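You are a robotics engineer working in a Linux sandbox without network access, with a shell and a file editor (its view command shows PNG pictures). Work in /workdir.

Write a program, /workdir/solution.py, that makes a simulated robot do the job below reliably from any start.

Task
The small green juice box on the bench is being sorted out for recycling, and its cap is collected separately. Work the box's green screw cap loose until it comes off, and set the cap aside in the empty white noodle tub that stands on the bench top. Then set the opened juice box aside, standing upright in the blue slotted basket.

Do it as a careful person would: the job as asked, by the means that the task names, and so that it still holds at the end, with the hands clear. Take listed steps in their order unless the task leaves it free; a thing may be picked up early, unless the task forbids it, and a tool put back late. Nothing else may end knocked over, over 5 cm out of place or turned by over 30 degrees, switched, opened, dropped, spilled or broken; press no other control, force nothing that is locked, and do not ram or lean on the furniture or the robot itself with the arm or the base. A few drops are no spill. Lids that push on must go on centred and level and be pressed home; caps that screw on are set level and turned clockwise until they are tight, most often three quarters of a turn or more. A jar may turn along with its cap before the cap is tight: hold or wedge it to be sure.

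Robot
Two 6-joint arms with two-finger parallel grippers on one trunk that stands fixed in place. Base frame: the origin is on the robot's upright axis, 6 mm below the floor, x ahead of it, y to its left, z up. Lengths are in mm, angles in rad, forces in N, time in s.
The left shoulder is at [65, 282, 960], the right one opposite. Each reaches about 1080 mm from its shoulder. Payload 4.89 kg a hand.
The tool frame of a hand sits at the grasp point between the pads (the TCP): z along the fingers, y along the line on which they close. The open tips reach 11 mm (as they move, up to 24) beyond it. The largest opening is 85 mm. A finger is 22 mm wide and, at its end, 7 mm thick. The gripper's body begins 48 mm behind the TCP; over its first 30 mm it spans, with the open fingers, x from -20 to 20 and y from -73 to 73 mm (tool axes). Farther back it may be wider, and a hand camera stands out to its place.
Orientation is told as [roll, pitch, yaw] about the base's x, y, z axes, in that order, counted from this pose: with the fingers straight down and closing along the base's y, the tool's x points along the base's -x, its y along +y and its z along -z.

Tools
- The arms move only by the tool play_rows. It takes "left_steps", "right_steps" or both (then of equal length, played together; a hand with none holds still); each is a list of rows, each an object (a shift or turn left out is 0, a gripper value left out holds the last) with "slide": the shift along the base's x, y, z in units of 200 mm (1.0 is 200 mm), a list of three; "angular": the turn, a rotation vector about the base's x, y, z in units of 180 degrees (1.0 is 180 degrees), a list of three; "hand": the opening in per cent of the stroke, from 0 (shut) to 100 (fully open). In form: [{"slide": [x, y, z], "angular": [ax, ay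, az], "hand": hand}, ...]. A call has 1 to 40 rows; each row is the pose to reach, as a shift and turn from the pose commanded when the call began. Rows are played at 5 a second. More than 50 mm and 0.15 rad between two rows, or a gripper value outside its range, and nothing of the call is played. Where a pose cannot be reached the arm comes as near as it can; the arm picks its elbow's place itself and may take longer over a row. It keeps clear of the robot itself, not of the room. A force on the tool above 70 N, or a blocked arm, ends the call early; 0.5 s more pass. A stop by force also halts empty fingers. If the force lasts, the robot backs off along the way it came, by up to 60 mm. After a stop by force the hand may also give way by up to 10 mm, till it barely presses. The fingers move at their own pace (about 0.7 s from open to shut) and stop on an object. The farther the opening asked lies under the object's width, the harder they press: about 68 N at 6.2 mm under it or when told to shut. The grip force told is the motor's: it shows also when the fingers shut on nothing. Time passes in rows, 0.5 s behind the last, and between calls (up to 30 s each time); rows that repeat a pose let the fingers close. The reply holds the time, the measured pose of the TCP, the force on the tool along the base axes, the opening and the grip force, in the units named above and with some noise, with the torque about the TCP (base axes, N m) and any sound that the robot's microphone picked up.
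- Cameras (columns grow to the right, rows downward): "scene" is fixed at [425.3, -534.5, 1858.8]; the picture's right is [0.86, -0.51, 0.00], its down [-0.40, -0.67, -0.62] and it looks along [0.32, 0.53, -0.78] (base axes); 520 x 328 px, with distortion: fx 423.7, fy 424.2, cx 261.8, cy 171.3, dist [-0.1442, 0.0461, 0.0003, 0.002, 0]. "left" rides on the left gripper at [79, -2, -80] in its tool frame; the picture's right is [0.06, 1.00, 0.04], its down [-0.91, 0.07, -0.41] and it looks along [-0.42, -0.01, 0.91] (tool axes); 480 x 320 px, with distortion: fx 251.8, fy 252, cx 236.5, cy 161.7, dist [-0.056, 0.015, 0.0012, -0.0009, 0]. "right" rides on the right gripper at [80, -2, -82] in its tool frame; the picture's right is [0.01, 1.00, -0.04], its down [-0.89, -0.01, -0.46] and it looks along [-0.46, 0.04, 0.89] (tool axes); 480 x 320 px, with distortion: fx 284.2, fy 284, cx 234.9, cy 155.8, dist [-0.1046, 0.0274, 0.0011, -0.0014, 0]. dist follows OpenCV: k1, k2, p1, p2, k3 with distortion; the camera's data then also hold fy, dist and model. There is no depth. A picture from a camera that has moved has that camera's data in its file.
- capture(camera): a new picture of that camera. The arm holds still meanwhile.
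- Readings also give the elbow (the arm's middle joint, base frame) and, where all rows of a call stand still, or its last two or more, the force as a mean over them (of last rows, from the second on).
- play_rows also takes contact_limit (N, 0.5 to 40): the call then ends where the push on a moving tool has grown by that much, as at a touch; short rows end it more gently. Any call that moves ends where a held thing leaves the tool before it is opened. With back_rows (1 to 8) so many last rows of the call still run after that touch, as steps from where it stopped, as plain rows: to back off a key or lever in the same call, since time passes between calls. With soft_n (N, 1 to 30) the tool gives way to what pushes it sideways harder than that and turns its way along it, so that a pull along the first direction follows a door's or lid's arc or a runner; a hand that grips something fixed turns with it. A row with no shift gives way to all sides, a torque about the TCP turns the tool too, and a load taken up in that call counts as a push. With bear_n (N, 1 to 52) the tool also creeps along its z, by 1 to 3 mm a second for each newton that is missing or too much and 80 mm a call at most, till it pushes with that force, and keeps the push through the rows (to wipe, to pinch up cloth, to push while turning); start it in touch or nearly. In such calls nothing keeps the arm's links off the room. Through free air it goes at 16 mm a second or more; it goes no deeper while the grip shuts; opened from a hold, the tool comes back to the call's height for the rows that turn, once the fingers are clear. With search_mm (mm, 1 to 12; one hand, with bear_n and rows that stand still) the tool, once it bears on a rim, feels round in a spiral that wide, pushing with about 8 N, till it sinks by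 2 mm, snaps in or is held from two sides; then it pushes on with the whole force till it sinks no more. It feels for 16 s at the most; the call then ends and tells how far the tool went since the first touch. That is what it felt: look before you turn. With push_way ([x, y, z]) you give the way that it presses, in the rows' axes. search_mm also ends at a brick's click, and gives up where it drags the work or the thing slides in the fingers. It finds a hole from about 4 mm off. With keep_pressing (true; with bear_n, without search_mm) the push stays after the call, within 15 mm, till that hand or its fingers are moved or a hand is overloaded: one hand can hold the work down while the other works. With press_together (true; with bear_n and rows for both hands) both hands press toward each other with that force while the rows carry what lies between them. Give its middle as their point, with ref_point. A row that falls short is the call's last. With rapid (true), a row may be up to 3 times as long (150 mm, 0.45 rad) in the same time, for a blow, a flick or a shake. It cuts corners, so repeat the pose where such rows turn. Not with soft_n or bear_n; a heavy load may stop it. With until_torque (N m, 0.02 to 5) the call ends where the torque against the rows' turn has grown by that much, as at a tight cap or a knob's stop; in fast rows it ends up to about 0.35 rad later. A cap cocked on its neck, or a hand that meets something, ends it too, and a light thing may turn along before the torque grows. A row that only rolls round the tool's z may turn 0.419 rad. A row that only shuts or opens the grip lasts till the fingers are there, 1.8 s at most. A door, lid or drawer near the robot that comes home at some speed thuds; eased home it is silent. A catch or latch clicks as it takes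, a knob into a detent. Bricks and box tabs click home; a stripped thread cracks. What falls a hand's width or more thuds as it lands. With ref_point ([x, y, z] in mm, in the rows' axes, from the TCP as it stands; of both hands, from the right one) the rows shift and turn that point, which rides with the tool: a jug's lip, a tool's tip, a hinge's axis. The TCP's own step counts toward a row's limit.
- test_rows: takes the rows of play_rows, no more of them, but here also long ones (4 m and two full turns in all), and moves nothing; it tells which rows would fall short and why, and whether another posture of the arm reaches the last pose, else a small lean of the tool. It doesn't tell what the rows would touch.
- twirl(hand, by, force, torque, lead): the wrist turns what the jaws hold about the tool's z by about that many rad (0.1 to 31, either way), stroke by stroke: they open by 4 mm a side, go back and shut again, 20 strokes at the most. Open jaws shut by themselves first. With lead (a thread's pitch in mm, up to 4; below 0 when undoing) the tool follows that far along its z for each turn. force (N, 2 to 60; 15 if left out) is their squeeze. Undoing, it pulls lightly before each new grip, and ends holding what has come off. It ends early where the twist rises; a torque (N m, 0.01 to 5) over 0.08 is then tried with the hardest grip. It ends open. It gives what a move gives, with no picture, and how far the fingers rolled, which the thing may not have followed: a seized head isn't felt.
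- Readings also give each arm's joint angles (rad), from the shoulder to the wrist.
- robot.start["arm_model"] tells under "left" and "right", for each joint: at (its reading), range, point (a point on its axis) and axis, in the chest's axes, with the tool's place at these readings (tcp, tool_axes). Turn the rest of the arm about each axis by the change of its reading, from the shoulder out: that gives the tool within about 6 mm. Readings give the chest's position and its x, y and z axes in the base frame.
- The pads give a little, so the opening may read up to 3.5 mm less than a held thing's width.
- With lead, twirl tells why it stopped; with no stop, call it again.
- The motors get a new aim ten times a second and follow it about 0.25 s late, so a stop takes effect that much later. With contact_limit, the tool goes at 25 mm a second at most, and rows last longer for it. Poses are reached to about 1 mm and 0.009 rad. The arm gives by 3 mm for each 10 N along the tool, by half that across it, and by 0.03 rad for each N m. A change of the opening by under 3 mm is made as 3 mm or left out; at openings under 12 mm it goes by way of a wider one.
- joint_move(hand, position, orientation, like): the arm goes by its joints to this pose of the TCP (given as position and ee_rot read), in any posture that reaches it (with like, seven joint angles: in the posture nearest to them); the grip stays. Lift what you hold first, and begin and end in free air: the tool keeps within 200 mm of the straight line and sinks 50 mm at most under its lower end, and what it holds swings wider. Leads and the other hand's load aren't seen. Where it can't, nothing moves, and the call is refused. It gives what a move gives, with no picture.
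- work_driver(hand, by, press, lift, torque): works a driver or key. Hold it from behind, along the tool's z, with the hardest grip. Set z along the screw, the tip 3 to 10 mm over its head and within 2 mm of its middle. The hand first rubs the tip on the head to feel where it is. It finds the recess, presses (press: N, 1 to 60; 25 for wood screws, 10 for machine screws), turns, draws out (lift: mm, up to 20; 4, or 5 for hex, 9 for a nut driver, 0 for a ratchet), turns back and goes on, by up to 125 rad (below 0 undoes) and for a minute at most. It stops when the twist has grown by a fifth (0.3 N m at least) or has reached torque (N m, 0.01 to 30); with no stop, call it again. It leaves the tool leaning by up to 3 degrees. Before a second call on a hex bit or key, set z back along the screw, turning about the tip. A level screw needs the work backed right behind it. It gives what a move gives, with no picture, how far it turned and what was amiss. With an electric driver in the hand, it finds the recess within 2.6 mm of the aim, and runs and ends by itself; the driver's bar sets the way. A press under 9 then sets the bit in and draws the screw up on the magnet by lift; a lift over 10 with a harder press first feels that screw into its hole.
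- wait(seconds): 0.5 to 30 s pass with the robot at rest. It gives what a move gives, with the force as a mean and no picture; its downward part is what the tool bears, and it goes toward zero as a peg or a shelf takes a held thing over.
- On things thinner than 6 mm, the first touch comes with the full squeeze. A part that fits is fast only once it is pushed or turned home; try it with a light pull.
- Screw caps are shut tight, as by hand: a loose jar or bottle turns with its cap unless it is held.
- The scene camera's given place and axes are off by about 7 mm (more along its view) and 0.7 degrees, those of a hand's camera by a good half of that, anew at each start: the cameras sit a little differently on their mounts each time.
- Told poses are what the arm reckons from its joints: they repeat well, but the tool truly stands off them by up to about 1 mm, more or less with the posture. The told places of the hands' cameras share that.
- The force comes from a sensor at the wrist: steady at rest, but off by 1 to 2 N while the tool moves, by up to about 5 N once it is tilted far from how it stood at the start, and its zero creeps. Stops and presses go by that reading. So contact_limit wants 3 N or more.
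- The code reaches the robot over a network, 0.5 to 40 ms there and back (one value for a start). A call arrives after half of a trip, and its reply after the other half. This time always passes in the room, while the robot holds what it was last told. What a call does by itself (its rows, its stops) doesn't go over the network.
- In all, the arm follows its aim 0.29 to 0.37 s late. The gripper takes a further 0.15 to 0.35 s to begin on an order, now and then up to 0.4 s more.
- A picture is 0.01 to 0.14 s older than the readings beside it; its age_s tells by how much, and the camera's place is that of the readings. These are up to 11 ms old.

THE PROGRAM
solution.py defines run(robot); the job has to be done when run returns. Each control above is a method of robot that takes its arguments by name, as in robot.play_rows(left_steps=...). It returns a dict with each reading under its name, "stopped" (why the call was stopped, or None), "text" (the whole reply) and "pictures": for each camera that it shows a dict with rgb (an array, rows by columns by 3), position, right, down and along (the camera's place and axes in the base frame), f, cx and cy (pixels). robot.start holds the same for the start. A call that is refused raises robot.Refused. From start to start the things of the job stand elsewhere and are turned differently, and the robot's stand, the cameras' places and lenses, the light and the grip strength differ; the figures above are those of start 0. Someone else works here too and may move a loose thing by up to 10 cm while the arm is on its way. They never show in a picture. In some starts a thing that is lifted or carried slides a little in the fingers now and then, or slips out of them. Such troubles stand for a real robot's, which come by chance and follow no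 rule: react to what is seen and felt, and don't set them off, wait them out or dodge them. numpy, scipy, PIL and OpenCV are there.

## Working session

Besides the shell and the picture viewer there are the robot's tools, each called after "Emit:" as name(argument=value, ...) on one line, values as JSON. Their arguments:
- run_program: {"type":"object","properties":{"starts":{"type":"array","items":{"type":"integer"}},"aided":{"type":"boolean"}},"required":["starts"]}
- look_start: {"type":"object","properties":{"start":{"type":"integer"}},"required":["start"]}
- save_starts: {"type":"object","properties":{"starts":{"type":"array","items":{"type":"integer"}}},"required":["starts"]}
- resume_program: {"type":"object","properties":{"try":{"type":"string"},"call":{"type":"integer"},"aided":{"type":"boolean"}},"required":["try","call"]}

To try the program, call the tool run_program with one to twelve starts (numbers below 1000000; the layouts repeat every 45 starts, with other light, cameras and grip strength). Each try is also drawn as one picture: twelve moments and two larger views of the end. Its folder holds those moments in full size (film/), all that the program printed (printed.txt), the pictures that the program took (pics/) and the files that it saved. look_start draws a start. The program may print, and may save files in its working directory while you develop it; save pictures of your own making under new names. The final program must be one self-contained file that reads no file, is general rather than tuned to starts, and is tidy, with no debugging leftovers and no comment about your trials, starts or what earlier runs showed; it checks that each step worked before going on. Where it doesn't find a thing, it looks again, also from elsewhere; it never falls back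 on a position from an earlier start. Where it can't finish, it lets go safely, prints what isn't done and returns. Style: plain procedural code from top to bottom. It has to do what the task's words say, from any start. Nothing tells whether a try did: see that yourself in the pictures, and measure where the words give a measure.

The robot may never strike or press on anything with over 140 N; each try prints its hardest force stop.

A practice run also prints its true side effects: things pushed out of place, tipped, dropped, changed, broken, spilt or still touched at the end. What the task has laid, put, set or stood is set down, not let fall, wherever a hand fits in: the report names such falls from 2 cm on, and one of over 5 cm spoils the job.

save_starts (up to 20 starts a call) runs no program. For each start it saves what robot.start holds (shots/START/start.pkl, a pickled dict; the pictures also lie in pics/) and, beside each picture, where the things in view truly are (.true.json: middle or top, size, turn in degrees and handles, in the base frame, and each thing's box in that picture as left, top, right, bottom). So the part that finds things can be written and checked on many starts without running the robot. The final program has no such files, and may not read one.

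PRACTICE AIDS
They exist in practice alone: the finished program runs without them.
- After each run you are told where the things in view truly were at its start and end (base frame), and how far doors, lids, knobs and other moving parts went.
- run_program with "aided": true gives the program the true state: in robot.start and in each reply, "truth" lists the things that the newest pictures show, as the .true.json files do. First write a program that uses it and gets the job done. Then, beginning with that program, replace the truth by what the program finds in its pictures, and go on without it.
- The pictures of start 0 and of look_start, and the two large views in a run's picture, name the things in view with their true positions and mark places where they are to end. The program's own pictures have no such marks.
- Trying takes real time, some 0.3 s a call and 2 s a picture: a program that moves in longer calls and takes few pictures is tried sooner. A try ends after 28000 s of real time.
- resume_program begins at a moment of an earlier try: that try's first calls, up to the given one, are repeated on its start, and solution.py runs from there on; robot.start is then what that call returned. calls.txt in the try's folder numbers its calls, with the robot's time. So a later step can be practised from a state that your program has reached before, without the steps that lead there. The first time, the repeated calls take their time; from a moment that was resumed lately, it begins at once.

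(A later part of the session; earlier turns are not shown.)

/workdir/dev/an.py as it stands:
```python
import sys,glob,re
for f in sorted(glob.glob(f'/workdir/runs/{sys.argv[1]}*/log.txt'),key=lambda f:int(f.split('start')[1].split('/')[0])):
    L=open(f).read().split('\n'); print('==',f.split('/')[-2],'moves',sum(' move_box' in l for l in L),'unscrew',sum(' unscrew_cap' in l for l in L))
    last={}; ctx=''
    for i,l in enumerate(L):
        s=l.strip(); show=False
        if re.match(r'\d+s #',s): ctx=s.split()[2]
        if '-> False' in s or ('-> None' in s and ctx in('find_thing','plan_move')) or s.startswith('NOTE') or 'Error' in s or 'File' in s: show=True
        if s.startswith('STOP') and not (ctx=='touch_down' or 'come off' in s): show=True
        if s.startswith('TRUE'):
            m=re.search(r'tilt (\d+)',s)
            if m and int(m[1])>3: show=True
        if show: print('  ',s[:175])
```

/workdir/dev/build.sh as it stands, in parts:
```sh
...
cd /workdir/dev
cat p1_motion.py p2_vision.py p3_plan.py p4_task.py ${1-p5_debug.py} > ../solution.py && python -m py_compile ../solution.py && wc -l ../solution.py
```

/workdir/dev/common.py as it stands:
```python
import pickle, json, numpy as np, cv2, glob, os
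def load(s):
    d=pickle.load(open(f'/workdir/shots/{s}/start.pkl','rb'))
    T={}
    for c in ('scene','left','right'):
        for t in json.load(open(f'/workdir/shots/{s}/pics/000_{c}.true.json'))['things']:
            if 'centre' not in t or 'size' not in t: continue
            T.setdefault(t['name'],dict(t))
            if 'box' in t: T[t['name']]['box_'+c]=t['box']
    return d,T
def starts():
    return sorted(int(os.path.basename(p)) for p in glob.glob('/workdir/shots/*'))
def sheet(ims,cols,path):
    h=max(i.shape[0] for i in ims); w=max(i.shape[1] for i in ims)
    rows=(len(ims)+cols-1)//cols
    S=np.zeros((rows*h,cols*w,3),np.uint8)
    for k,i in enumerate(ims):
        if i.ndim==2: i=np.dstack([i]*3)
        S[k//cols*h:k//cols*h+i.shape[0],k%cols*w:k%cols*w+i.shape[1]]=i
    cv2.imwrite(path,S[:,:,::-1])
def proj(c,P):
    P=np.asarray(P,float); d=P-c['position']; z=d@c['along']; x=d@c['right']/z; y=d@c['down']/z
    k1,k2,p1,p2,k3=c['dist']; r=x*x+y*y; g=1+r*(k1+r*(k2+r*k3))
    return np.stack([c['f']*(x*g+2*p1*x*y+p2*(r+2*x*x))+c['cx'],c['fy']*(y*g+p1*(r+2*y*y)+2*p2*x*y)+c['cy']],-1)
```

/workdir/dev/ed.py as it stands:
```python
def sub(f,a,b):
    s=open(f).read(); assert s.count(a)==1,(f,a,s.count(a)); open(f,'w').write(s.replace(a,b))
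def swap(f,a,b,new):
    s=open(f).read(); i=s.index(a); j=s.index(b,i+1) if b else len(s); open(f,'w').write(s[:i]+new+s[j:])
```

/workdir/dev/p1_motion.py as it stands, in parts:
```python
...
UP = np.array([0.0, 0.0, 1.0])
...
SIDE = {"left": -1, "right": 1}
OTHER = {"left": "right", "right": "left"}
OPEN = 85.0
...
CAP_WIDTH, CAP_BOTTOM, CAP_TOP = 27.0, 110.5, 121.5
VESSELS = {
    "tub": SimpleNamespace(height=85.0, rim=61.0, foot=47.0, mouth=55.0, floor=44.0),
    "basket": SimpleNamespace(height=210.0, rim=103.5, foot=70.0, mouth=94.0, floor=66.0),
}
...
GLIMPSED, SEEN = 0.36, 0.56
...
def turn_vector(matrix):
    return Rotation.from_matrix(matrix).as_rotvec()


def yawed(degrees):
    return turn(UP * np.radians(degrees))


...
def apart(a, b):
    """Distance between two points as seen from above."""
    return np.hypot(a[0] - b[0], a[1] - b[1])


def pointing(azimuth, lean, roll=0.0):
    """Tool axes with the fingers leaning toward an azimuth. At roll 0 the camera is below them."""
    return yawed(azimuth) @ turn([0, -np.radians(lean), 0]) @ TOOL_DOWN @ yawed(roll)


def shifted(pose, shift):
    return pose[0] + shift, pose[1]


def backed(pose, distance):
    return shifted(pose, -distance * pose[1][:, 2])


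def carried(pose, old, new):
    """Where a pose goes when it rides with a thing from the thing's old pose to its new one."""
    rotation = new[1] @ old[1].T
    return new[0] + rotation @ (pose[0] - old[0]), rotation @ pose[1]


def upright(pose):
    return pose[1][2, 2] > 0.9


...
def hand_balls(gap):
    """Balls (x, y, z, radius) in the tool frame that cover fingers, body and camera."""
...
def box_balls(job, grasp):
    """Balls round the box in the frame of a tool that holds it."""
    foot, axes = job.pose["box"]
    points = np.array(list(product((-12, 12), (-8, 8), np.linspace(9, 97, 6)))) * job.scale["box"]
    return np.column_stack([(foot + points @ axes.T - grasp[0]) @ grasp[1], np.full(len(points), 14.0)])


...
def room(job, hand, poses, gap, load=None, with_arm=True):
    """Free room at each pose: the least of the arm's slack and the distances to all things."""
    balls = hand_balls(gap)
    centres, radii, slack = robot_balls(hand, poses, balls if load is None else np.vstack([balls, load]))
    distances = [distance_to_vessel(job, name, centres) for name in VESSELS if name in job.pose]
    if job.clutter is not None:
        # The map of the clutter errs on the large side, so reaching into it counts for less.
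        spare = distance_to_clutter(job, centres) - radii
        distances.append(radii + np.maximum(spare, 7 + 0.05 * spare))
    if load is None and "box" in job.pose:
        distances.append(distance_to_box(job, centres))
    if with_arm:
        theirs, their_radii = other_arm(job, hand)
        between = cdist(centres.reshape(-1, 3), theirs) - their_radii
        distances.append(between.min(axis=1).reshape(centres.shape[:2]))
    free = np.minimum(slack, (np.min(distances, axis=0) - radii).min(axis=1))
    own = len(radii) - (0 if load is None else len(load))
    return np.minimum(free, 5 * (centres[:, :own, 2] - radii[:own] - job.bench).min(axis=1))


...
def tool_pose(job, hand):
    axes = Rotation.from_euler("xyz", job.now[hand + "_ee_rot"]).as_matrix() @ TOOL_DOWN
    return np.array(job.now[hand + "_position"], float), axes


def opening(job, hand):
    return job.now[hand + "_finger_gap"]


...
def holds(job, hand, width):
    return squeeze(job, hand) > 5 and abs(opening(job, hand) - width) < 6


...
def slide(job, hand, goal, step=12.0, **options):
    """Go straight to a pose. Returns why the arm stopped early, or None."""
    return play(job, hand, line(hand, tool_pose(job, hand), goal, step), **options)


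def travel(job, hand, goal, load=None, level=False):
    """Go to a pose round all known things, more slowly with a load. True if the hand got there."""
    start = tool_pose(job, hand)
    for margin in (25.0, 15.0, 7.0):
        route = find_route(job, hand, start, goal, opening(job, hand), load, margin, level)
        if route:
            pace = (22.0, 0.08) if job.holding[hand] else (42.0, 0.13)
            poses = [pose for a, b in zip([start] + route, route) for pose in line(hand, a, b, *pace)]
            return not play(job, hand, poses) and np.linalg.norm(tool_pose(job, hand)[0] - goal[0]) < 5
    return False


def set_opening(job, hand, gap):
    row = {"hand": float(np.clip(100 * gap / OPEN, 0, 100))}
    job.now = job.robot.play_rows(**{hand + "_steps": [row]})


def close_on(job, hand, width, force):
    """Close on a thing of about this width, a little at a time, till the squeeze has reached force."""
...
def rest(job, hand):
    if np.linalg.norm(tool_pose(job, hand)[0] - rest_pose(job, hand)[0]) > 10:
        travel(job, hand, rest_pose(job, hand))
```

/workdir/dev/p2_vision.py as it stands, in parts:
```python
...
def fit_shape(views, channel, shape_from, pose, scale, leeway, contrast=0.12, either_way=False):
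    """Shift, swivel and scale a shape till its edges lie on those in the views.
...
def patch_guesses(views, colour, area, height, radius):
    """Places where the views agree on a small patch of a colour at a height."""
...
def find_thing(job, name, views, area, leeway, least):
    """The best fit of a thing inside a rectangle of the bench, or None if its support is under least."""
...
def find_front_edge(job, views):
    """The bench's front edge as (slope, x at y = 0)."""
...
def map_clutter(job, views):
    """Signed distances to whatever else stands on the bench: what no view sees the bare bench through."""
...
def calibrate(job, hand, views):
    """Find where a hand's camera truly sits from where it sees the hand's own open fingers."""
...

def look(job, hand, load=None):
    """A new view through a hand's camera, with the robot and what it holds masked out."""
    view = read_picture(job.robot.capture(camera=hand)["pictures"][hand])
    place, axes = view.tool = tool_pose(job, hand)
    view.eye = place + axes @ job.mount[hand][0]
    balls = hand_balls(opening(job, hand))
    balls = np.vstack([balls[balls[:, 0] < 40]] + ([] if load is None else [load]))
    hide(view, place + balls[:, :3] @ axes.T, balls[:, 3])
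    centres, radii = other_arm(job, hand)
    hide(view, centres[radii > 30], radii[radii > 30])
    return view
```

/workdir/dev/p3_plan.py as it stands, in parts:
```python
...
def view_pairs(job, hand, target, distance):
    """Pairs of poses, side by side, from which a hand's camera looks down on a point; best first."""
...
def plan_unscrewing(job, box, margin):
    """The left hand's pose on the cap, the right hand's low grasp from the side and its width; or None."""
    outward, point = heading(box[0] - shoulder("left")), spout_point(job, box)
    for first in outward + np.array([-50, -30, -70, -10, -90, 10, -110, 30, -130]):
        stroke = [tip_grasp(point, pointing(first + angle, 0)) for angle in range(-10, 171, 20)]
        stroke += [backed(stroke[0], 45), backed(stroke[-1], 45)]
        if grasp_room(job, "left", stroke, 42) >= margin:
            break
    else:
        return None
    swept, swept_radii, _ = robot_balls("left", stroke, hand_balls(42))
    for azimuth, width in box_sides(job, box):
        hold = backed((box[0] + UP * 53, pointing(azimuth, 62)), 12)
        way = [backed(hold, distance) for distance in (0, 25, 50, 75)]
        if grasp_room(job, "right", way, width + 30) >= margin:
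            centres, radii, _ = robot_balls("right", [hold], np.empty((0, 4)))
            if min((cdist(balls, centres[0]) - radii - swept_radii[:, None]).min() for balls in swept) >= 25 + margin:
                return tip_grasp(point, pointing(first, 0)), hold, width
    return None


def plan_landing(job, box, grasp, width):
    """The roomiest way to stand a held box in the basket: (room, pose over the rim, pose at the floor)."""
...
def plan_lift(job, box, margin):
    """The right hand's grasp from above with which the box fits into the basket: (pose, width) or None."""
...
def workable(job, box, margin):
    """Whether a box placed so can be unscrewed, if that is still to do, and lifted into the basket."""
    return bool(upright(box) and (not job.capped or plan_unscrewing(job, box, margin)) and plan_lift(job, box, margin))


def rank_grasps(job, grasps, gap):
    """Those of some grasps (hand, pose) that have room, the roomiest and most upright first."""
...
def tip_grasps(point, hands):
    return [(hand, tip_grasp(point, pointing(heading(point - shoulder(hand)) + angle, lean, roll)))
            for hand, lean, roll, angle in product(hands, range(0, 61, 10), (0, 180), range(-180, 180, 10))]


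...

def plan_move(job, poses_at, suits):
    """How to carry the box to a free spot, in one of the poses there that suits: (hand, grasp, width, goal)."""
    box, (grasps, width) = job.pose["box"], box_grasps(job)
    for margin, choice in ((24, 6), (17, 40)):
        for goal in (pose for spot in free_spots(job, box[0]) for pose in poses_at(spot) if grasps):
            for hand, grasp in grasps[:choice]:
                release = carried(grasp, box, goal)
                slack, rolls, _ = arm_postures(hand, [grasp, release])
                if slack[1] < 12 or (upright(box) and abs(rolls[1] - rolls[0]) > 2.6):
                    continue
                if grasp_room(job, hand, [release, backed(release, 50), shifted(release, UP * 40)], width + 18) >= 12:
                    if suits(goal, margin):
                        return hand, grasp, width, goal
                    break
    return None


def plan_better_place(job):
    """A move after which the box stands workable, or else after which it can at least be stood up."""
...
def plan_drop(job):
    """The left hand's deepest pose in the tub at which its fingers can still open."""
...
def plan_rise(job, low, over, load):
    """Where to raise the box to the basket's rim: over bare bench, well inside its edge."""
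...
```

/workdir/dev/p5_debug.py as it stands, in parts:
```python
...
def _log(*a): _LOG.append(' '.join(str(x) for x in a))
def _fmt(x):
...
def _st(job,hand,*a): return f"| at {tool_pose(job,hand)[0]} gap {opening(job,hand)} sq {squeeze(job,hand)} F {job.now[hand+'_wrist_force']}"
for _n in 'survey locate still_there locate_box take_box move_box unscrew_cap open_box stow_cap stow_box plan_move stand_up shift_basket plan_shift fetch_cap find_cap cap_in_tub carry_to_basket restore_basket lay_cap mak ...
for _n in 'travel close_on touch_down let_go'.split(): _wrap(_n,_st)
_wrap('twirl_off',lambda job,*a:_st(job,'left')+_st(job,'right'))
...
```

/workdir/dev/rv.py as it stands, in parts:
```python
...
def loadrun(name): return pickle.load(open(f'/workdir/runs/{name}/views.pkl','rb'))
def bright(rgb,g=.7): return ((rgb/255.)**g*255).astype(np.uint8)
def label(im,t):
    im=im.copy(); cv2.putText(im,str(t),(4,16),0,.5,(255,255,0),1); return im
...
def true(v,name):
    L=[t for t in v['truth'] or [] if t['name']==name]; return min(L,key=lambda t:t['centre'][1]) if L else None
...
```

```bash
cd /workdir/dev && python - <<'E'
from ed import *
f='p3_plan.py'
sub(f,'[-50, -30, -70, -10, -90, 10, -110, 30, -130]','[-70, -90, -50, -110, -30, -130]')
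sub(f,'range(-10, 171, 20)','range(-10, 191, 20)')
E
cat > p4_task.py <<'E'


# ---------------------------------------------------------------- keeping track of the things

# Stations (x, y, z, azimuth, lean, roll) from which the hands look over the bench, round by round.
STATIONS = [
    {"left": [(570, 420, 1150, -10, 10, 0), (800, 190, 1170, -20, 22, 180), (810, 480, 1190, -5, 22, 180)],
     "right": [(560, -200, 1150, 25, 10, 0), (770, 10, 1160, 5, 25, 180), (830, -210, 1180, -8, 25, 180)]},
    {"left": [(680, 150, 1100, -25, 20, 180), (850, 300, 1120, -15, 28, 180), (720, 620, 1120, 0, 20, 180)],
     "right": [(660, -60, 1100, 5, 20, 180), (830, -30, 1090, 5, 32, 180), (860, -280, 1090, 25, 30, 180)]},
]
# For each thing: the height of the point that a close view aims at, and the camera's distance from it.
CLOSE_UP = {"box": (110, 190), "tub": (85, 210), "basket": (210, 300), "cap": (10, 220)}


def record(job, name, pose):
    """Note a thing's pose. Of the box's two yaws that look alike, the one nearer to the last is kept."""
    flipped = name in job.pose and upright(pose) and pose[1][:, 0] @ job.pose[name][1][:, 0] < 0
    job.pose[name] = (pose[0], yawed(180) @ pose[1]) if flipped else pose


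def survey(job, names):
    """Look over the whole bench for some things, from more places if need be. True if all are seen."""
    views = []
    for stations in STATIONS:
        for hand in SIDE:
            if job.clutter is not None:
                rest(job, OTHER[hand])
            own = [look(job, hand) for *place, azimuth, lean, roll in stations[hand]
                   if travel(job, hand, (np.array(place, float), pointing(azimuth, lean, roll)))]
            if own and job.clutter is None and stations is STATIONS[0]:
                calibrate(job, hand, own)
            views += own
        for name in names:
            leeway = (20, 20, 15 if name == "basket" else 4, 0.2 * (name == "box"), 0.015)
            fit = find_thing(job, name, views, ((600, -380, job.bench), (1200, 760, job.bench)), leeway, GLIMPSED)
            if not fit:
                break
            record(job, name, fit.pose)
            if name == "basket" and job.clutter is None:
                job.bench = fit.pose[0][2]
        else:
            if job.clutter is None:
                job.edge = find_front_edge(job, views)
                job.clutter = map_clutter(job, views)
            return True
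    return False


def refind(job, name, views):
    """Look for a thing round its last place. Returns how far it has moved; infinite if it isn't seen."""
    foot, axes = job.pose[name]
    leeway = [20, 20, 0, 0.2 * (name == "box"), 0]
    if len(views) > 1:
        leeway[2], leeway[4], job.scale[name] = 5, 0.012, 1.0
    ground = np.append(foot[:2], foot[2] if upright(job.pose[name]) else job.bench)
    fit = find_thing(job, name, views, (ground - [170, 170, 0], ground + [170, 170, 0]), leeway, SEEN)
    if not fit:
        return np.inf
    record(job, name, fit.pose)
    job.scale[name] = fit.scale
    return apart(foot, fit.pose[0]) + 40 * np.linalg.norm(turn_vector(job.pose[name][1] @ axes.T))


def close_views(job, hand, name):
    """Two views of a thing's last place from close by, or what can be had."""
    for _, pair in view_pairs(job, hand, *close_up(job, name))[:6]:
        views = [look(job, hand) for pose in pair if travel(job, hand, pose)]
        if len(views) == 2:
            return views
    return [look(job, hand)]


def close_up(job, name):
    """The point that close views of a thing aim at, and their distance."""
    foot, axes = job.pose[name]
    height, distance = CLOSE_UP[name] if upright(job.pose[name]) else (55, 230)
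    return foot + height * axes[:, 2], distance


def locate(job, name, hands=("left", "right")):
    """Measure a thing from close by, following it if it has been moved. True if it was seen."""
    def cost(hand):
        options = view_pairs(job, hand, *close_up(job, name))
        return options[0][0] + 25 * hands.index(hand) if options else np.inf

    for _ in range(4):
        hand = min(hands, key=cost)
        rest(job, OTHER[hand])
        shift = refind(job, name, close_views(job, hand, name))
        if shift < 40:
            return True
        if shift == np.inf and not survey(job, [name]):
            break
    return False


def still_there(job, name, hand):
    """Check with one more picture that a thing is about where it was, and correct its pose."""
    return refind(job, name, [look(job, hand)]) < 10


def spout_at(job, hand, box, within):
    """Whether a hand's camera sees the open spout of a box with about this pose."""
    fit = fit_shape([look(job, hand, mask_load=False)], "light", spout_shape, box, job.scale["box"], (within, within, 0, 0, 0))
    _log("      spout", _fmt(fit), fit.pose[0] - box[0])
    return fit.support > 0.5 and apart(fit.pose[0], box[0]) < within


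# ---------------------------------------------------------------- taking and setting down

def take(job, hand, name, grasp, width, extra, standoff):
    """Go to a grasp, have a last look from just before it, and close. True if the thing is held."""
    planned_for = job.pose[name]
    rest(job, OTHER[hand])
    if not (travel(job, hand, backed(grasp, standoff)) and still_there(job, name, hand)):
        return False
    grasp = carried(grasp, planned_for, job.pose[name])
    set_opening(job, hand, width + extra)
    slide(job, hand, backed(grasp, standoff))
    if approach(job, hand, grasp) and close_on(job, hand, width, 22):
        job.load[hand] = box_balls(job, tool_pose(job, hand)) if name == "box" else CAP_BALLS
        return True
    let_go(job, hand, width + extra, backed(grasp, standoff))
    return False


def approach(job, hand, grasp):
    """Go the last stretch to a grasp by feel. True unless something stopped the hand well before it."""
    if not slide(job, hand, grasp, 5.0, contact_limit=5):
        return np.linalg.norm(tool_pose(job, hand)[0] - grasp[0]) < 4
    slide(job, hand, backed(tool_pose(job, hand), 2))
    return np.linalg.norm(tool_pose(job, hand)[0] - grasp[0]) < 6


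def touch_down(job, hand, pose):
    """Lower what a hand holds toward a pose till it rests. Returns how far above the pose that was."""
    if tool_pose(job, hand)[0][2] < pose[0][2] + 16 or not slide(job, hand, shifted(pose, UP * 14), 5.0, contact_limit=4):
        slide(job, hand, shifted(pose, -UP * 10), 1.5, contact_limit=3)
    return tool_pose(job, hand)[0][2] - pose[0][2]


def let_go(job, hand, gap, clear):
    """Open to a gap, withdraw to a pose that is clear of the thing, and open fully."""
    set_opening(job, hand, gap)
    job.load[hand] = None
    slide(job, hand, clear)
    set_opening(job, hand, OPEN)


def set_box_down(job, hand, ground, width):
    """Lower the box straight down till it rests, which is due at the hand height ground, and let go."""
    here = tool_pose(job, hand)
    if holds(job, hand, width):
        touch_down(job, hand, shifted(here, UP * (ground - here[0][2])))
    let_go(job, hand, width + 18, backed(tool_pose(job, hand), 60))


def move_box(job, hand, grasp, width, goal):
    """Carry the box to another pose on the bench, low over it unless it has to be swung upright."""
    if not take(job, hand, "box", grasp, width, 18, 60):
        return
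    grasp, box = tool_pose(job, hand), job.pose["box"]
    release = carried(grasp, box, goal)
    lift, arrival = (15, 15) if upright(box) == upright(goal) else (95, 55)
    slide(job, hand, shifted(grasp, UP * lift), 6.0)
    arrived = holds(job, hand, width) and travel(job, hand, shifted(release, UP * arrival), level=upright(box))
    job.pose["box"] = goal if arrived else (np.append(tool_pose(job, hand)[0][:2], job.bench), np.eye(3))
    set_box_down(job, hand, (release if arrived else grasp)[0][2], width)


def make_workable(job):
    """Find the box, and stand it up or move it till the next steps have room. True if they have."""
    for _ in range(7):
        if not locate(job, "box", ("left", "right") if job.capped else ("right", "left")):
            return False
        if workable(job, job.pose["box"], 10):
            return True
        plan = plan_better_place(job)
        if not plan:
            return workable(job, job.pose["box"], 4)
        move_box(job, *plan)
    return False


# ---------------------------------------------------------------- the steps of the job

def find_things(job):
    if not (survey(job, ["basket", "tub", "box"]) and locate(job, "tub", ("left",))):
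        return False
    job.bench = job.pose["tub"][0][2]
    return True


def twirl_off(job, start):
    """Undo the cap between the left fingers till a light pull lifts it. True if it came away."""
    width = CAP_WIDTH * job.scale["box"]
    for _ in range(4):
        job.now = job.robot.twirl(hand="left", by=-2 * np.pi, force=30, torque=1.5, lead=-3)
        if not holds(job, "left", width):
            slide(job, "left", (tool_pose(job, "left")[0], start[1]))
            if not close_on(job, "left", width, 22):
                return False
        here = tool_pose(job, "left")
        if not slide(job, "left", backed(here, 16), 2.0, contact_limit=8) or not holds(job, "left", width):
            return True
        slide(job, "left", here)
    return False


def unscrew_cap(job):
    """Hold the box with the right hand and twirl its cap off with the left. True if the cap is held."""
    box = job.pose["box"]
    on_cap, hold, width = plan_unscrewing(job, box, 10) or plan_unscrewing(job, box, 4)
    rest(job, "right")
    for hand, pose in (("left", on_cap), ("right", hold)):
        if hand == "right":
            set_opening(job, hand, width + 30)
        if not (travel(job, hand, backed(pose, 75)) and still_there(job, "box", "left")):
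            return False
    on_cap, hold = carried(on_cap, box, job.pose["box"]), carried(hold, box, job.pose["box"])
    came_off = False
    if approach(job, "right", hold) and close_on(job, "right", width, 16):
        set_opening(job, "left", 42)
        slide(job, "left", backed(on_cap, 25))
        came_off = approach(job, "left", on_cap) and twirl_off(job, on_cap)
    if came_off and holds(job, "left", CAP_WIDTH):
        job.load["left"] = CAP_BALLS
    else:
        let_go(job, "left", 42, (backed(on_cap, 75)[0], tool_pose(job, "left")[1]))
    job.capped = job.load["left"] is None and not spout_at(job, "left", job.pose["box"], 8)
    let_go(job, "right", width + 30, backed(hold, 75))
    return not job.capped


def open_box(job):
    for _ in range(5):
        if not make_workable(job):
            return False
        if unscrew_cap(job):
            return True
    return False


def cap_in_tub(job):
    """Whether the left camera, from where it is, sees the cap on the tub's floor."""
    floor = job.pose["tub"][0] + UP * 4
    patches = patch_guesses([look(job, "left")], "green", (floor - [80, 80, 0], floor + [80, 80, 0]), 8, 8)
    return any(apart(patch, floor) < VESSELS["tub"].floor for patch in patches)


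def lay_cap(job):
    """Take the held cap as deep into the tub as the hand fits, and let it go. True if it is seen there."""
    rest(job, "right")
    if not travel(job, "left", backed(plan_drop(job), 125)):
        return False
    if not still_there(job, "tub", "left"):
        locate(job, "tub", ("left",))
        return False
    drop = plan_drop(job)
    travel(job, "left", backed(drop, 80))
    if slide(job, "left", drop, 4.0, contact_limit=4) and holds(job, "left", CAP_WIDTH):
        too_high = tool_pose(job, "left")[0][2] > drop[0][2] + 8
        slide(job, "left", backed(tool_pose(job, "left"), 80 if too_high else 5))
        if too_high:
            locate(job, "tub", ("left",))
            return False
    let_go(job, "left", CAP_WIDTH * job.scale["box"] + 6, backed(drop, 125))
    return cap_in_tub(job)


def stow_cap(job):
    for _ in range(8):
        if holds(job, "left", CAP_WIDTH):
            if lay_cap(job):
                return True
            continue
        if job.load["left"] is not None or "cap" not in job.pose:
            job.pose["cap"] = np.append(tool_pose(job, "left")[0][:2], job.bench), np.eye(3)
            let_go(job, "left", 35, backed(tool_pose(job, "left"), 80))
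        if not locate(job, "cap"):
            return False
        cap = job.pose["cap"][0]
        if apart(cap, job.pose["tub"][0]) < VESSELS["tub"].floor:
            return True
        grasps = rank_grasps(job, tip_grasps(np.append(cap[:2], job.bench + 3), ["left"]), 45)
        if not grasps:
            return False
        if take(job, "left", "cap", grasps[0][1], CAP_WIDTH * job.scale["box"], 18, 60):
            slide(job, "left", backed(tool_pose(job, "left"), 60))
    return False


def carry_to_basket(job, width):
    """Carry the box that the right hand has just taken into the basket, or else set it down again."""
    grasp, box = tool_pose(job, "right"), job.pose["box"]

    def box_now():
        return carried(box, grasp, tool_pose(job, "right"))

    def sits_firm():
        return holds(job, "right", width) and spout_at(job, "right", box_now(), 6)

    low = shifted(grasp, UP * 30)
    slide(job, "right", low, 6.0)
    way_back = [low]
    if sits_firm():
        _, over, floor = plan_landing(job, box, grasp, width)
        low = plan_rise(job, low, over, job.load["right"])
        for pose in (low, shifted(low, UP * (over[0][2] - low[0][2]))):
            if not travel(job, "right", pose, level=True):
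                break
            way_back = [low]
            if not sits_firm():
                break
        else:
            for _ in range(3):
                centre = job.pose["basket"][0]
                free, over, floor = plan_landing(job, box, grasp, width)
                if free < -2 or not travel(job, "right", over, level=True):
                    break
                if still_there(job, "basket", "right"):
                    over, floor = (shifted(pose, job.pose["basket"][0] - centre) for pose in (over, floor))
                    slide(job, "right", over)
                    early = touch_down(job, "right", floor)
                    if early < 10 or not sits_firm():
                        job.pose["box"] = carried(box, grasp, floor)
                        let_go(job, "right", width + 12, over)
                        return spout_at(job, "right", job.pose["box"], 12)
                    slide(job, "right", over)
    if holds(job, "right", width):
        travel(job, "right", way_back[0], level=True)
    job.pose["box"] = np.append(box_now()[0][:2], job.bench), box_now()[1]
    set_box_down(job, "right", grasp[0][2], width)
    return False


def stow_box(job):
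    for _ in range(6):
        if not (locate(job, "basket", ("right",)) and make_workable(job)):
            return False
        grasp, width = plan_lift(job, job.pose["box"], 10) or plan_lift(job, job.pose["box"], 4)
        if take(job, "right", "box", grasp, width, 24, 85) and carry_to_basket(job, width):
            return True
    return False


def run(robot):
    job = SimpleNamespace(robot=robot, now=robot.start, bench=760.0, edge=None, clutter=None, pose={}, mount={},
                          scale=dict.fromkeys(CLOSE_UP, 1.0), load=dict.fromkeys(SIDE), capped=True)
    for hand in SIDE:
        (place, axes), camera = tool_pose(job, hand), robot.start["pictures"][hand]
        job.mount[hand] = (camera["position"] - place) @ axes, camera["along"] @ axes
    steps = [(find_things, "finding the things"), (open_box, "unscrewing the cap"),
             (stow_cap, "laying the cap in the tub"), (stow_box, "standing the box in the basket")]
    while steps and steps[0][0](job):
        steps.pop(0)
    if steps:
        print("Not done:", ", ".join(words for _, words in steps))
    for hand in SIDE:
        rest(job, hand)
E
python - <<'E'
from ed import *
f='p1_motion.py'
sub(f,'def travel(job, hand, goal, load=None, level=False):','def travel(job, hand, goal, level=False):')
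sub(f,'''    start = tool_pose(job, hand)
    for margin''','''    start, load = tool_pose(job, hand), job.load[hand]
    for margin''')
sub(f,'(22.0, 0.08) if job.holding[hand] else (42.0, 0.13)','(42.0, 0.13) if load is None else (22.0, 0.08)')
sub(f,'if load is None and "box" in job.pose:','if "box" in job.pose and (load is None or load is CAP_BALLS):')
sub(f,'VESSELS = {','CAP_BALLS = np.array([[-7.0, 0.0, 20.0, 9.0], [7.0, 0.0, 20.0, 9.0]])\nVESSELS = {')
f='p2_vision.py'
sub(f,'def look(job, hand, load=None):','def look(job, hand, mask_load=True):')
sub(f,'''    balls = hand_balls(opening(job, hand))
    balls = np.vstack([balls[balls[:, 0] < 40]] + ([] if load is None else [load]))''','''    balls, load = hand_balls(opening(job, hand)), job.load[hand]
    balls = np.vstack([balls[balls[:, 0] < 40]] + [load] * (mask_load and load is not None))''')
f='p5_debug.py'
sub(f,"'survey locate ","'spout_at take make_workable plan_better_place survey locate ")
sub(f,"'travel close_on ","'approach travel close_on ")
sub(f," plan_move "," ")
E
sed -i "s/ctx in('find_thing','plan_move')/ctx in('find_thing','plan_better_place')/" an.py; ./build.sh
```

```text
1402 ../solution.py
```

Emit:
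run_program(starts=[0,1,3,8,12], aided=true)

```text
start 0: the program ran to its end; ended at 362 s after 224 calls; force stops 0; side effects: none; picture: runs/016_start0/film.png
truly, at the start (base frame, mm): juice box middle [828.0, 204.0, 825.0], turned -68.0 degrees; noodle tub middle [746.0, 314.0, 809.0], turned -121.0 degrees; lid middle [828.0, 204.0, 882.0], turned -68.0 degrees; waste basket middle [937.0, -97.0, 871.0], turned 5.0 degrees; paper ball middle [1036.0, -189.0, 787.0], turned 9.0 degrees
truly, at the end (base frame, mm): juice box middle [959.0, -97.0, 829.0], turned -2.0 degrees; noodle tub middle [746.0, 314.0, 809.0], turned -121.0 degrees; lid middle [746.0, 314.0, 775.0], turned -5.0 degrees

start 1: the program ran to its end; ended at 242 s after 131 calls; force stops 0; side effects: none; picture: runs/016_start1/film.png
truly, at the start (base frame, mm): juice box middle [771.0, 48.0, 822.0], turned 123.0 degrees; noodle tub middle [781.0, 409.0, 806.0], turned -36.0 degrees; blue waste basket top [912.0, -129.0, 767.0], turned -1.0 degrees; lid middle [771.0, 48.0, 879.0], turned 123.0 degrees; waste basket middle [912.0, -129.0, 869.0], turned -1.0 degrees
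truly, at the end (base frame, mm): juice box middle [933.0, -135.0, 826.0], turned 164.0 degrees; noodle tub middle [781.0, 409.0, 806.0], turned -36.0 degrees; blue waste basket top [912.0, -129.0, 767.0], turned -1.0 degrees; lid middle [782.0, 406.0, 773.0], turned 145.0 degrees

start 3: the program ran to its end; ended at 315 s after 197 calls; force stops 0; side effects: none; picture: runs/016_start3/film.png
truly, at the start (base frame, mm): juice box middle [714.0, 206.0, 817.0], turned -117.0 degrees; noodle tub middle [740.0, 397.0, 800.0], turned -4.0 degrees; lid middle [714.0, 206.0, 874.0], turned -117.0 degrees; waste basket middle [957.0, -54.0, 863.0], turned 3.0 degrees
truly, at the end (base frame, mm): juice box middle [804.0, 77.0, 817.0], turned -117.0 degrees; noodle tub middle [740.0, 397.0, 800.0], turned -4.0 degrees; lid middle [742.0, 398.0, 767.0], turned -104.0 degrees; light switch rocker middle [498.0, -779.0, 1191.0], turned to 7.0 degrees (shut -7.0, open 7.0)
truly, parts that move: light switch rocker turns from -7 (shut) to 7 (open) degrees: 7 at the start, 7 to 7 on the way, 7 at the end
Not done: standing the box in the basket

start 8: the program ran to its end; ended at 210 s after 104 calls; force stops 0; side effects: none; picture: runs/016_start8/film.png
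truly, at the start (base frame, mm): juice box middle [724.0, -61.0, 827.0], turned -60.0 degrees; noodle tub middle [792.0, 287.0, 810.0], turned 63.0 degrees; blue waste basket top [879.0, -120.0, 771.0], turned -7.0 degrees; lid middle [724.0, -61.0, 884.0], turned -60.0 degrees; waste basket middle [879.0, -120.0, 873.0], turned -7.0 degrees; paper ball middle [977.0, -268.0, 786.0], turned -41.0 degrees
truly, at the end (base frame, mm): juice box middle [901.0, -125.0, 831.0], turned -15.0 degrees; noodle tub middle [792.0, 287.0, 810.0], turned 63.0 degrees; lid middle [793.0, 288.0, 777.0], turned -47.0 degrees

start 12: the program ran to its end; ended at 248 s after 130 calls; force stops 0; side effects: none; picture: runs/016_start12/film.png
truly, at the start (base frame, mm): juice box middle [747.0, 11.0, 812.0], turned -162.0 degrees; noodle tub middle [795.0, 423.0, 796.0], turned 72.0 degrees; blue waste basket top [868.0, -95.0, 757.0], turned -6.0 degrees; lid middle [747.0, 11.0, 869.0], turned -162.0 degrees; waste basket middle [868.0, -95.0, 858.0], turned -6.0 degrees
truly, at the end (base frame, mm): juice box middle [887.0, -86.0, 816.0], turned -153.0 degrees; noodle tub middle [795.0, 423.0, 796.0], turned 72.0 degrees; lid middle [795.0, 422.0, 762.0], turned -128.0 degrees
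```

```bash
cd /workdir/dev && python an.py 016 | cut -c1-150| awk '/^==/{n=0} {if(n++<14) print}'; grep -h " spout fit" ../runs/016_start{0,3}/log.txt | sed 's/.*sup/sup/' | tr '\n' ';'
```

```text
== 016_start0 moves 1 unscrew 1
   169s #83 carry_to_basket 47.2 -> False
   171s #84 spout_at right <[816.1 201.1 792.3] az-115 ln1 x-18> 6 -> False
   201s #107 carry_to_basket 47.0 -> False
   205s #110 spout_at right <[809.2  57.7 794. ] az-35 ln0 x-19> 6 -> False
   243s #133 carry_to_basket 36.6 -> False
   245s #134 spout_at right <[808.6  58.1 794. ] az56 ln0 x-19> 6 -> False
   272s #157 carry_to_basket 36.7 -> False
   277s #163 travel right <[ 906.4  -96.4 1101.4] az-2 ln22 x-2> -> False | at [ 841.     7.5 1101.1] gap 30.4 sq 0.0 F [-0.3, 0.9, -0.3]
   STOP #164 play_rows stopped in row 4 (right hand): the held thing left the tool; the commanded pose is now the measured one
   NOTE #164 heard thud
   300s #183 carry_to_basket 36.7 -> False
   302s #184 spout_at right <[834.6  36.7 792.6] az168 ln0 x-1> 6 -> False
== 016_start1 moves 0 unscrew 1
   137s #65 carry_to_basket 36.4 -> False
   142s #68 spout_at right <[814.3  43.7 794.8] az-41 ln0 x-16> 6 -> False
   172s #90 carry_to_basket 36.6 -> False
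   174s #91 spout_at right <[813.9  44.7 794.3] az-22 ln0 x-16> 6 -> False
== 016_start3 moves 0 unscrew 1
   110s #50 stow_box  -> False
   136s #67 carry_to_basket 36.5 -> False
   138s #68 spout_at right <[713.7 207.3 787.3] az-106 ln0 x63> 6 -> False
   169s #91 carry_to_basket 36.5 -> False
   173s #94 spout_at right <[804.8  78.7 787.7] az-27 ln0 x63> 6 -> False
   204s #117 carry_to_basket 36.6 -> False
   206s #118 spout_at right <[805.4  78.3 786.2] az38 ln0 x63> 6 -> False
   236s #141 carry_to_basket 36.5 -> False
   238s #142 spout_at right <[805.3  78.9 785.5] az63 ln0 x63> 6 -> False
   269s #165 carry_to_basket 36.6 -> False
   272s #166 spout_at right <[805.6  79.4 785.6] az-117 ln0 x63> 6 -> False
   299s #188 carry_to_basket 36.5 -> False
   301s #189 spout_at right <[804.8  77.8 785.5] az-98 ln0 x63> 6 -> False
== 016_start8 moves 1 unscrew 1
== 016_start12 moves 1 unscrew 1
   165s #84 carry_to_basket 47.0 -> False
   173s #89 spout_at right <[762.4  75.3 993.7] az-86 ln0 x76> 6 -> False
sup0.15 n173 [-0.1  1.1  0. ];sup0.52 n169 [-0.2 -0.5 -0. ];sup0.48 n171 [-0.1 -0.4 -0. ];sup0.34 n152 [ 1.8 -1.6  0. ];sup0.60 n147 [-0.   0.4 -0. ];sup0.53 n146 [-0.2  0.5 -0. ];sup0.54 n147 [-0.3  0.3 -0. ];sup0.33 n158 [ 2.2 -0.9  0. ];sup0.57 n141 [-0.1  0.6 -0. ];sup0.57 n141 [-0.1  0.6 -0. ];sup0.59 n141 [-0.3  0.6 -0. ];sup0.90 n72 [ 0.   0.8 -0. ];sup0.49 n138 [-0.3 -0.8 -0. ];sup0.52 n138 [-0.8 -0.8 -0. ];sup0.49 n142 [-0.2 -0.4 -0. ];sup0.43 n149 [ 0.6  0.2 -0. ];sup0.50 n140 [-1.3 -1.   0. ];sup0.12 n127 [-0.5  1.6  0. ];sup0.47 n141 [-0.5 -1.2 -0. ];
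```

```bash
cd /workdir/dev && python - <<'E'
from rv import *
ims=[]
for s in (0,3,1):
    V=loadrun(f'016_start{s}')['V']; n=0
    for i,v in enumerate(V):
        if v['camera']=='right' and v['gap']<50:
            t=true(v,'juice box'); d=t and (np.array(t['centre'])-v['tool'][0]).round()
            print(s,i,v['gap'],round(v['tool'][0][2]),d,t and t['tilt']); n+=1
            if n<=(8 if s!=1 else 4): ims.append(label(cv2.resize(bright(v['rgb'])[140:,90:390],(300,180)),f'{s} v{i}'))
sheet(ims,4,'../view/b.png')
E
```

```text
0 22 44.0 886 [  1.   2. -47.] 1
0 28 44.4 886 [  1.   2. -31.] 0
0 29 44.4 886 [  0.   2. -31.] 0
0 35 35.2 886 [  2.  -1. -44.] 0
0 41 34.4 888 [  2.  -0. -33.] 0
0 42 34.4 888 [  2.  -0. -33.] 0
0 43 34.4 1102 [  1.  -0. -32.] 0
0 49 34.4 886 [  0.  -0. -48.] 0
0 55 34.4 886 [  1.  -0. -31.] 0
0 56 34.4 886 [  1.   0. -31.] 0
0 57 34.4 1098 [  1.   0. -31.] 0
0 58 34.4 1100 [  2.   1. -34.] 1
3 19 35.3 879 [  0.   1. -33.] 0
3 25 35.3 879 [  1.   2. -32.] 0
3 26 35.3 879 [  0.   2. -33.] 0
3 32 35.3 878 [  0.   1. -34.] 0
3 38 35.6 878 [  0.   1. -32.] 0
3 44 34.6 878 [ -0.   0. -61.] 1
3 50 35.3 878 [  0.   1. -32.] 0
1 19 35.5 886 [  0.  -1. -34.] 0
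1 20 35.5 886 [  1.  -1. -34.] 0
1 26 35.1 886 [  1.  -1. -34.] 0
1 32 35.5 885 [  2.  -1. -33.] 0
1 33 35.5 886 [  1.  -1. -34.] 0
1 34 35.5 1099 [  2.  -1. -33.] 0
1 35 35.5 1099 [  1.  -1. -33.] 0
```

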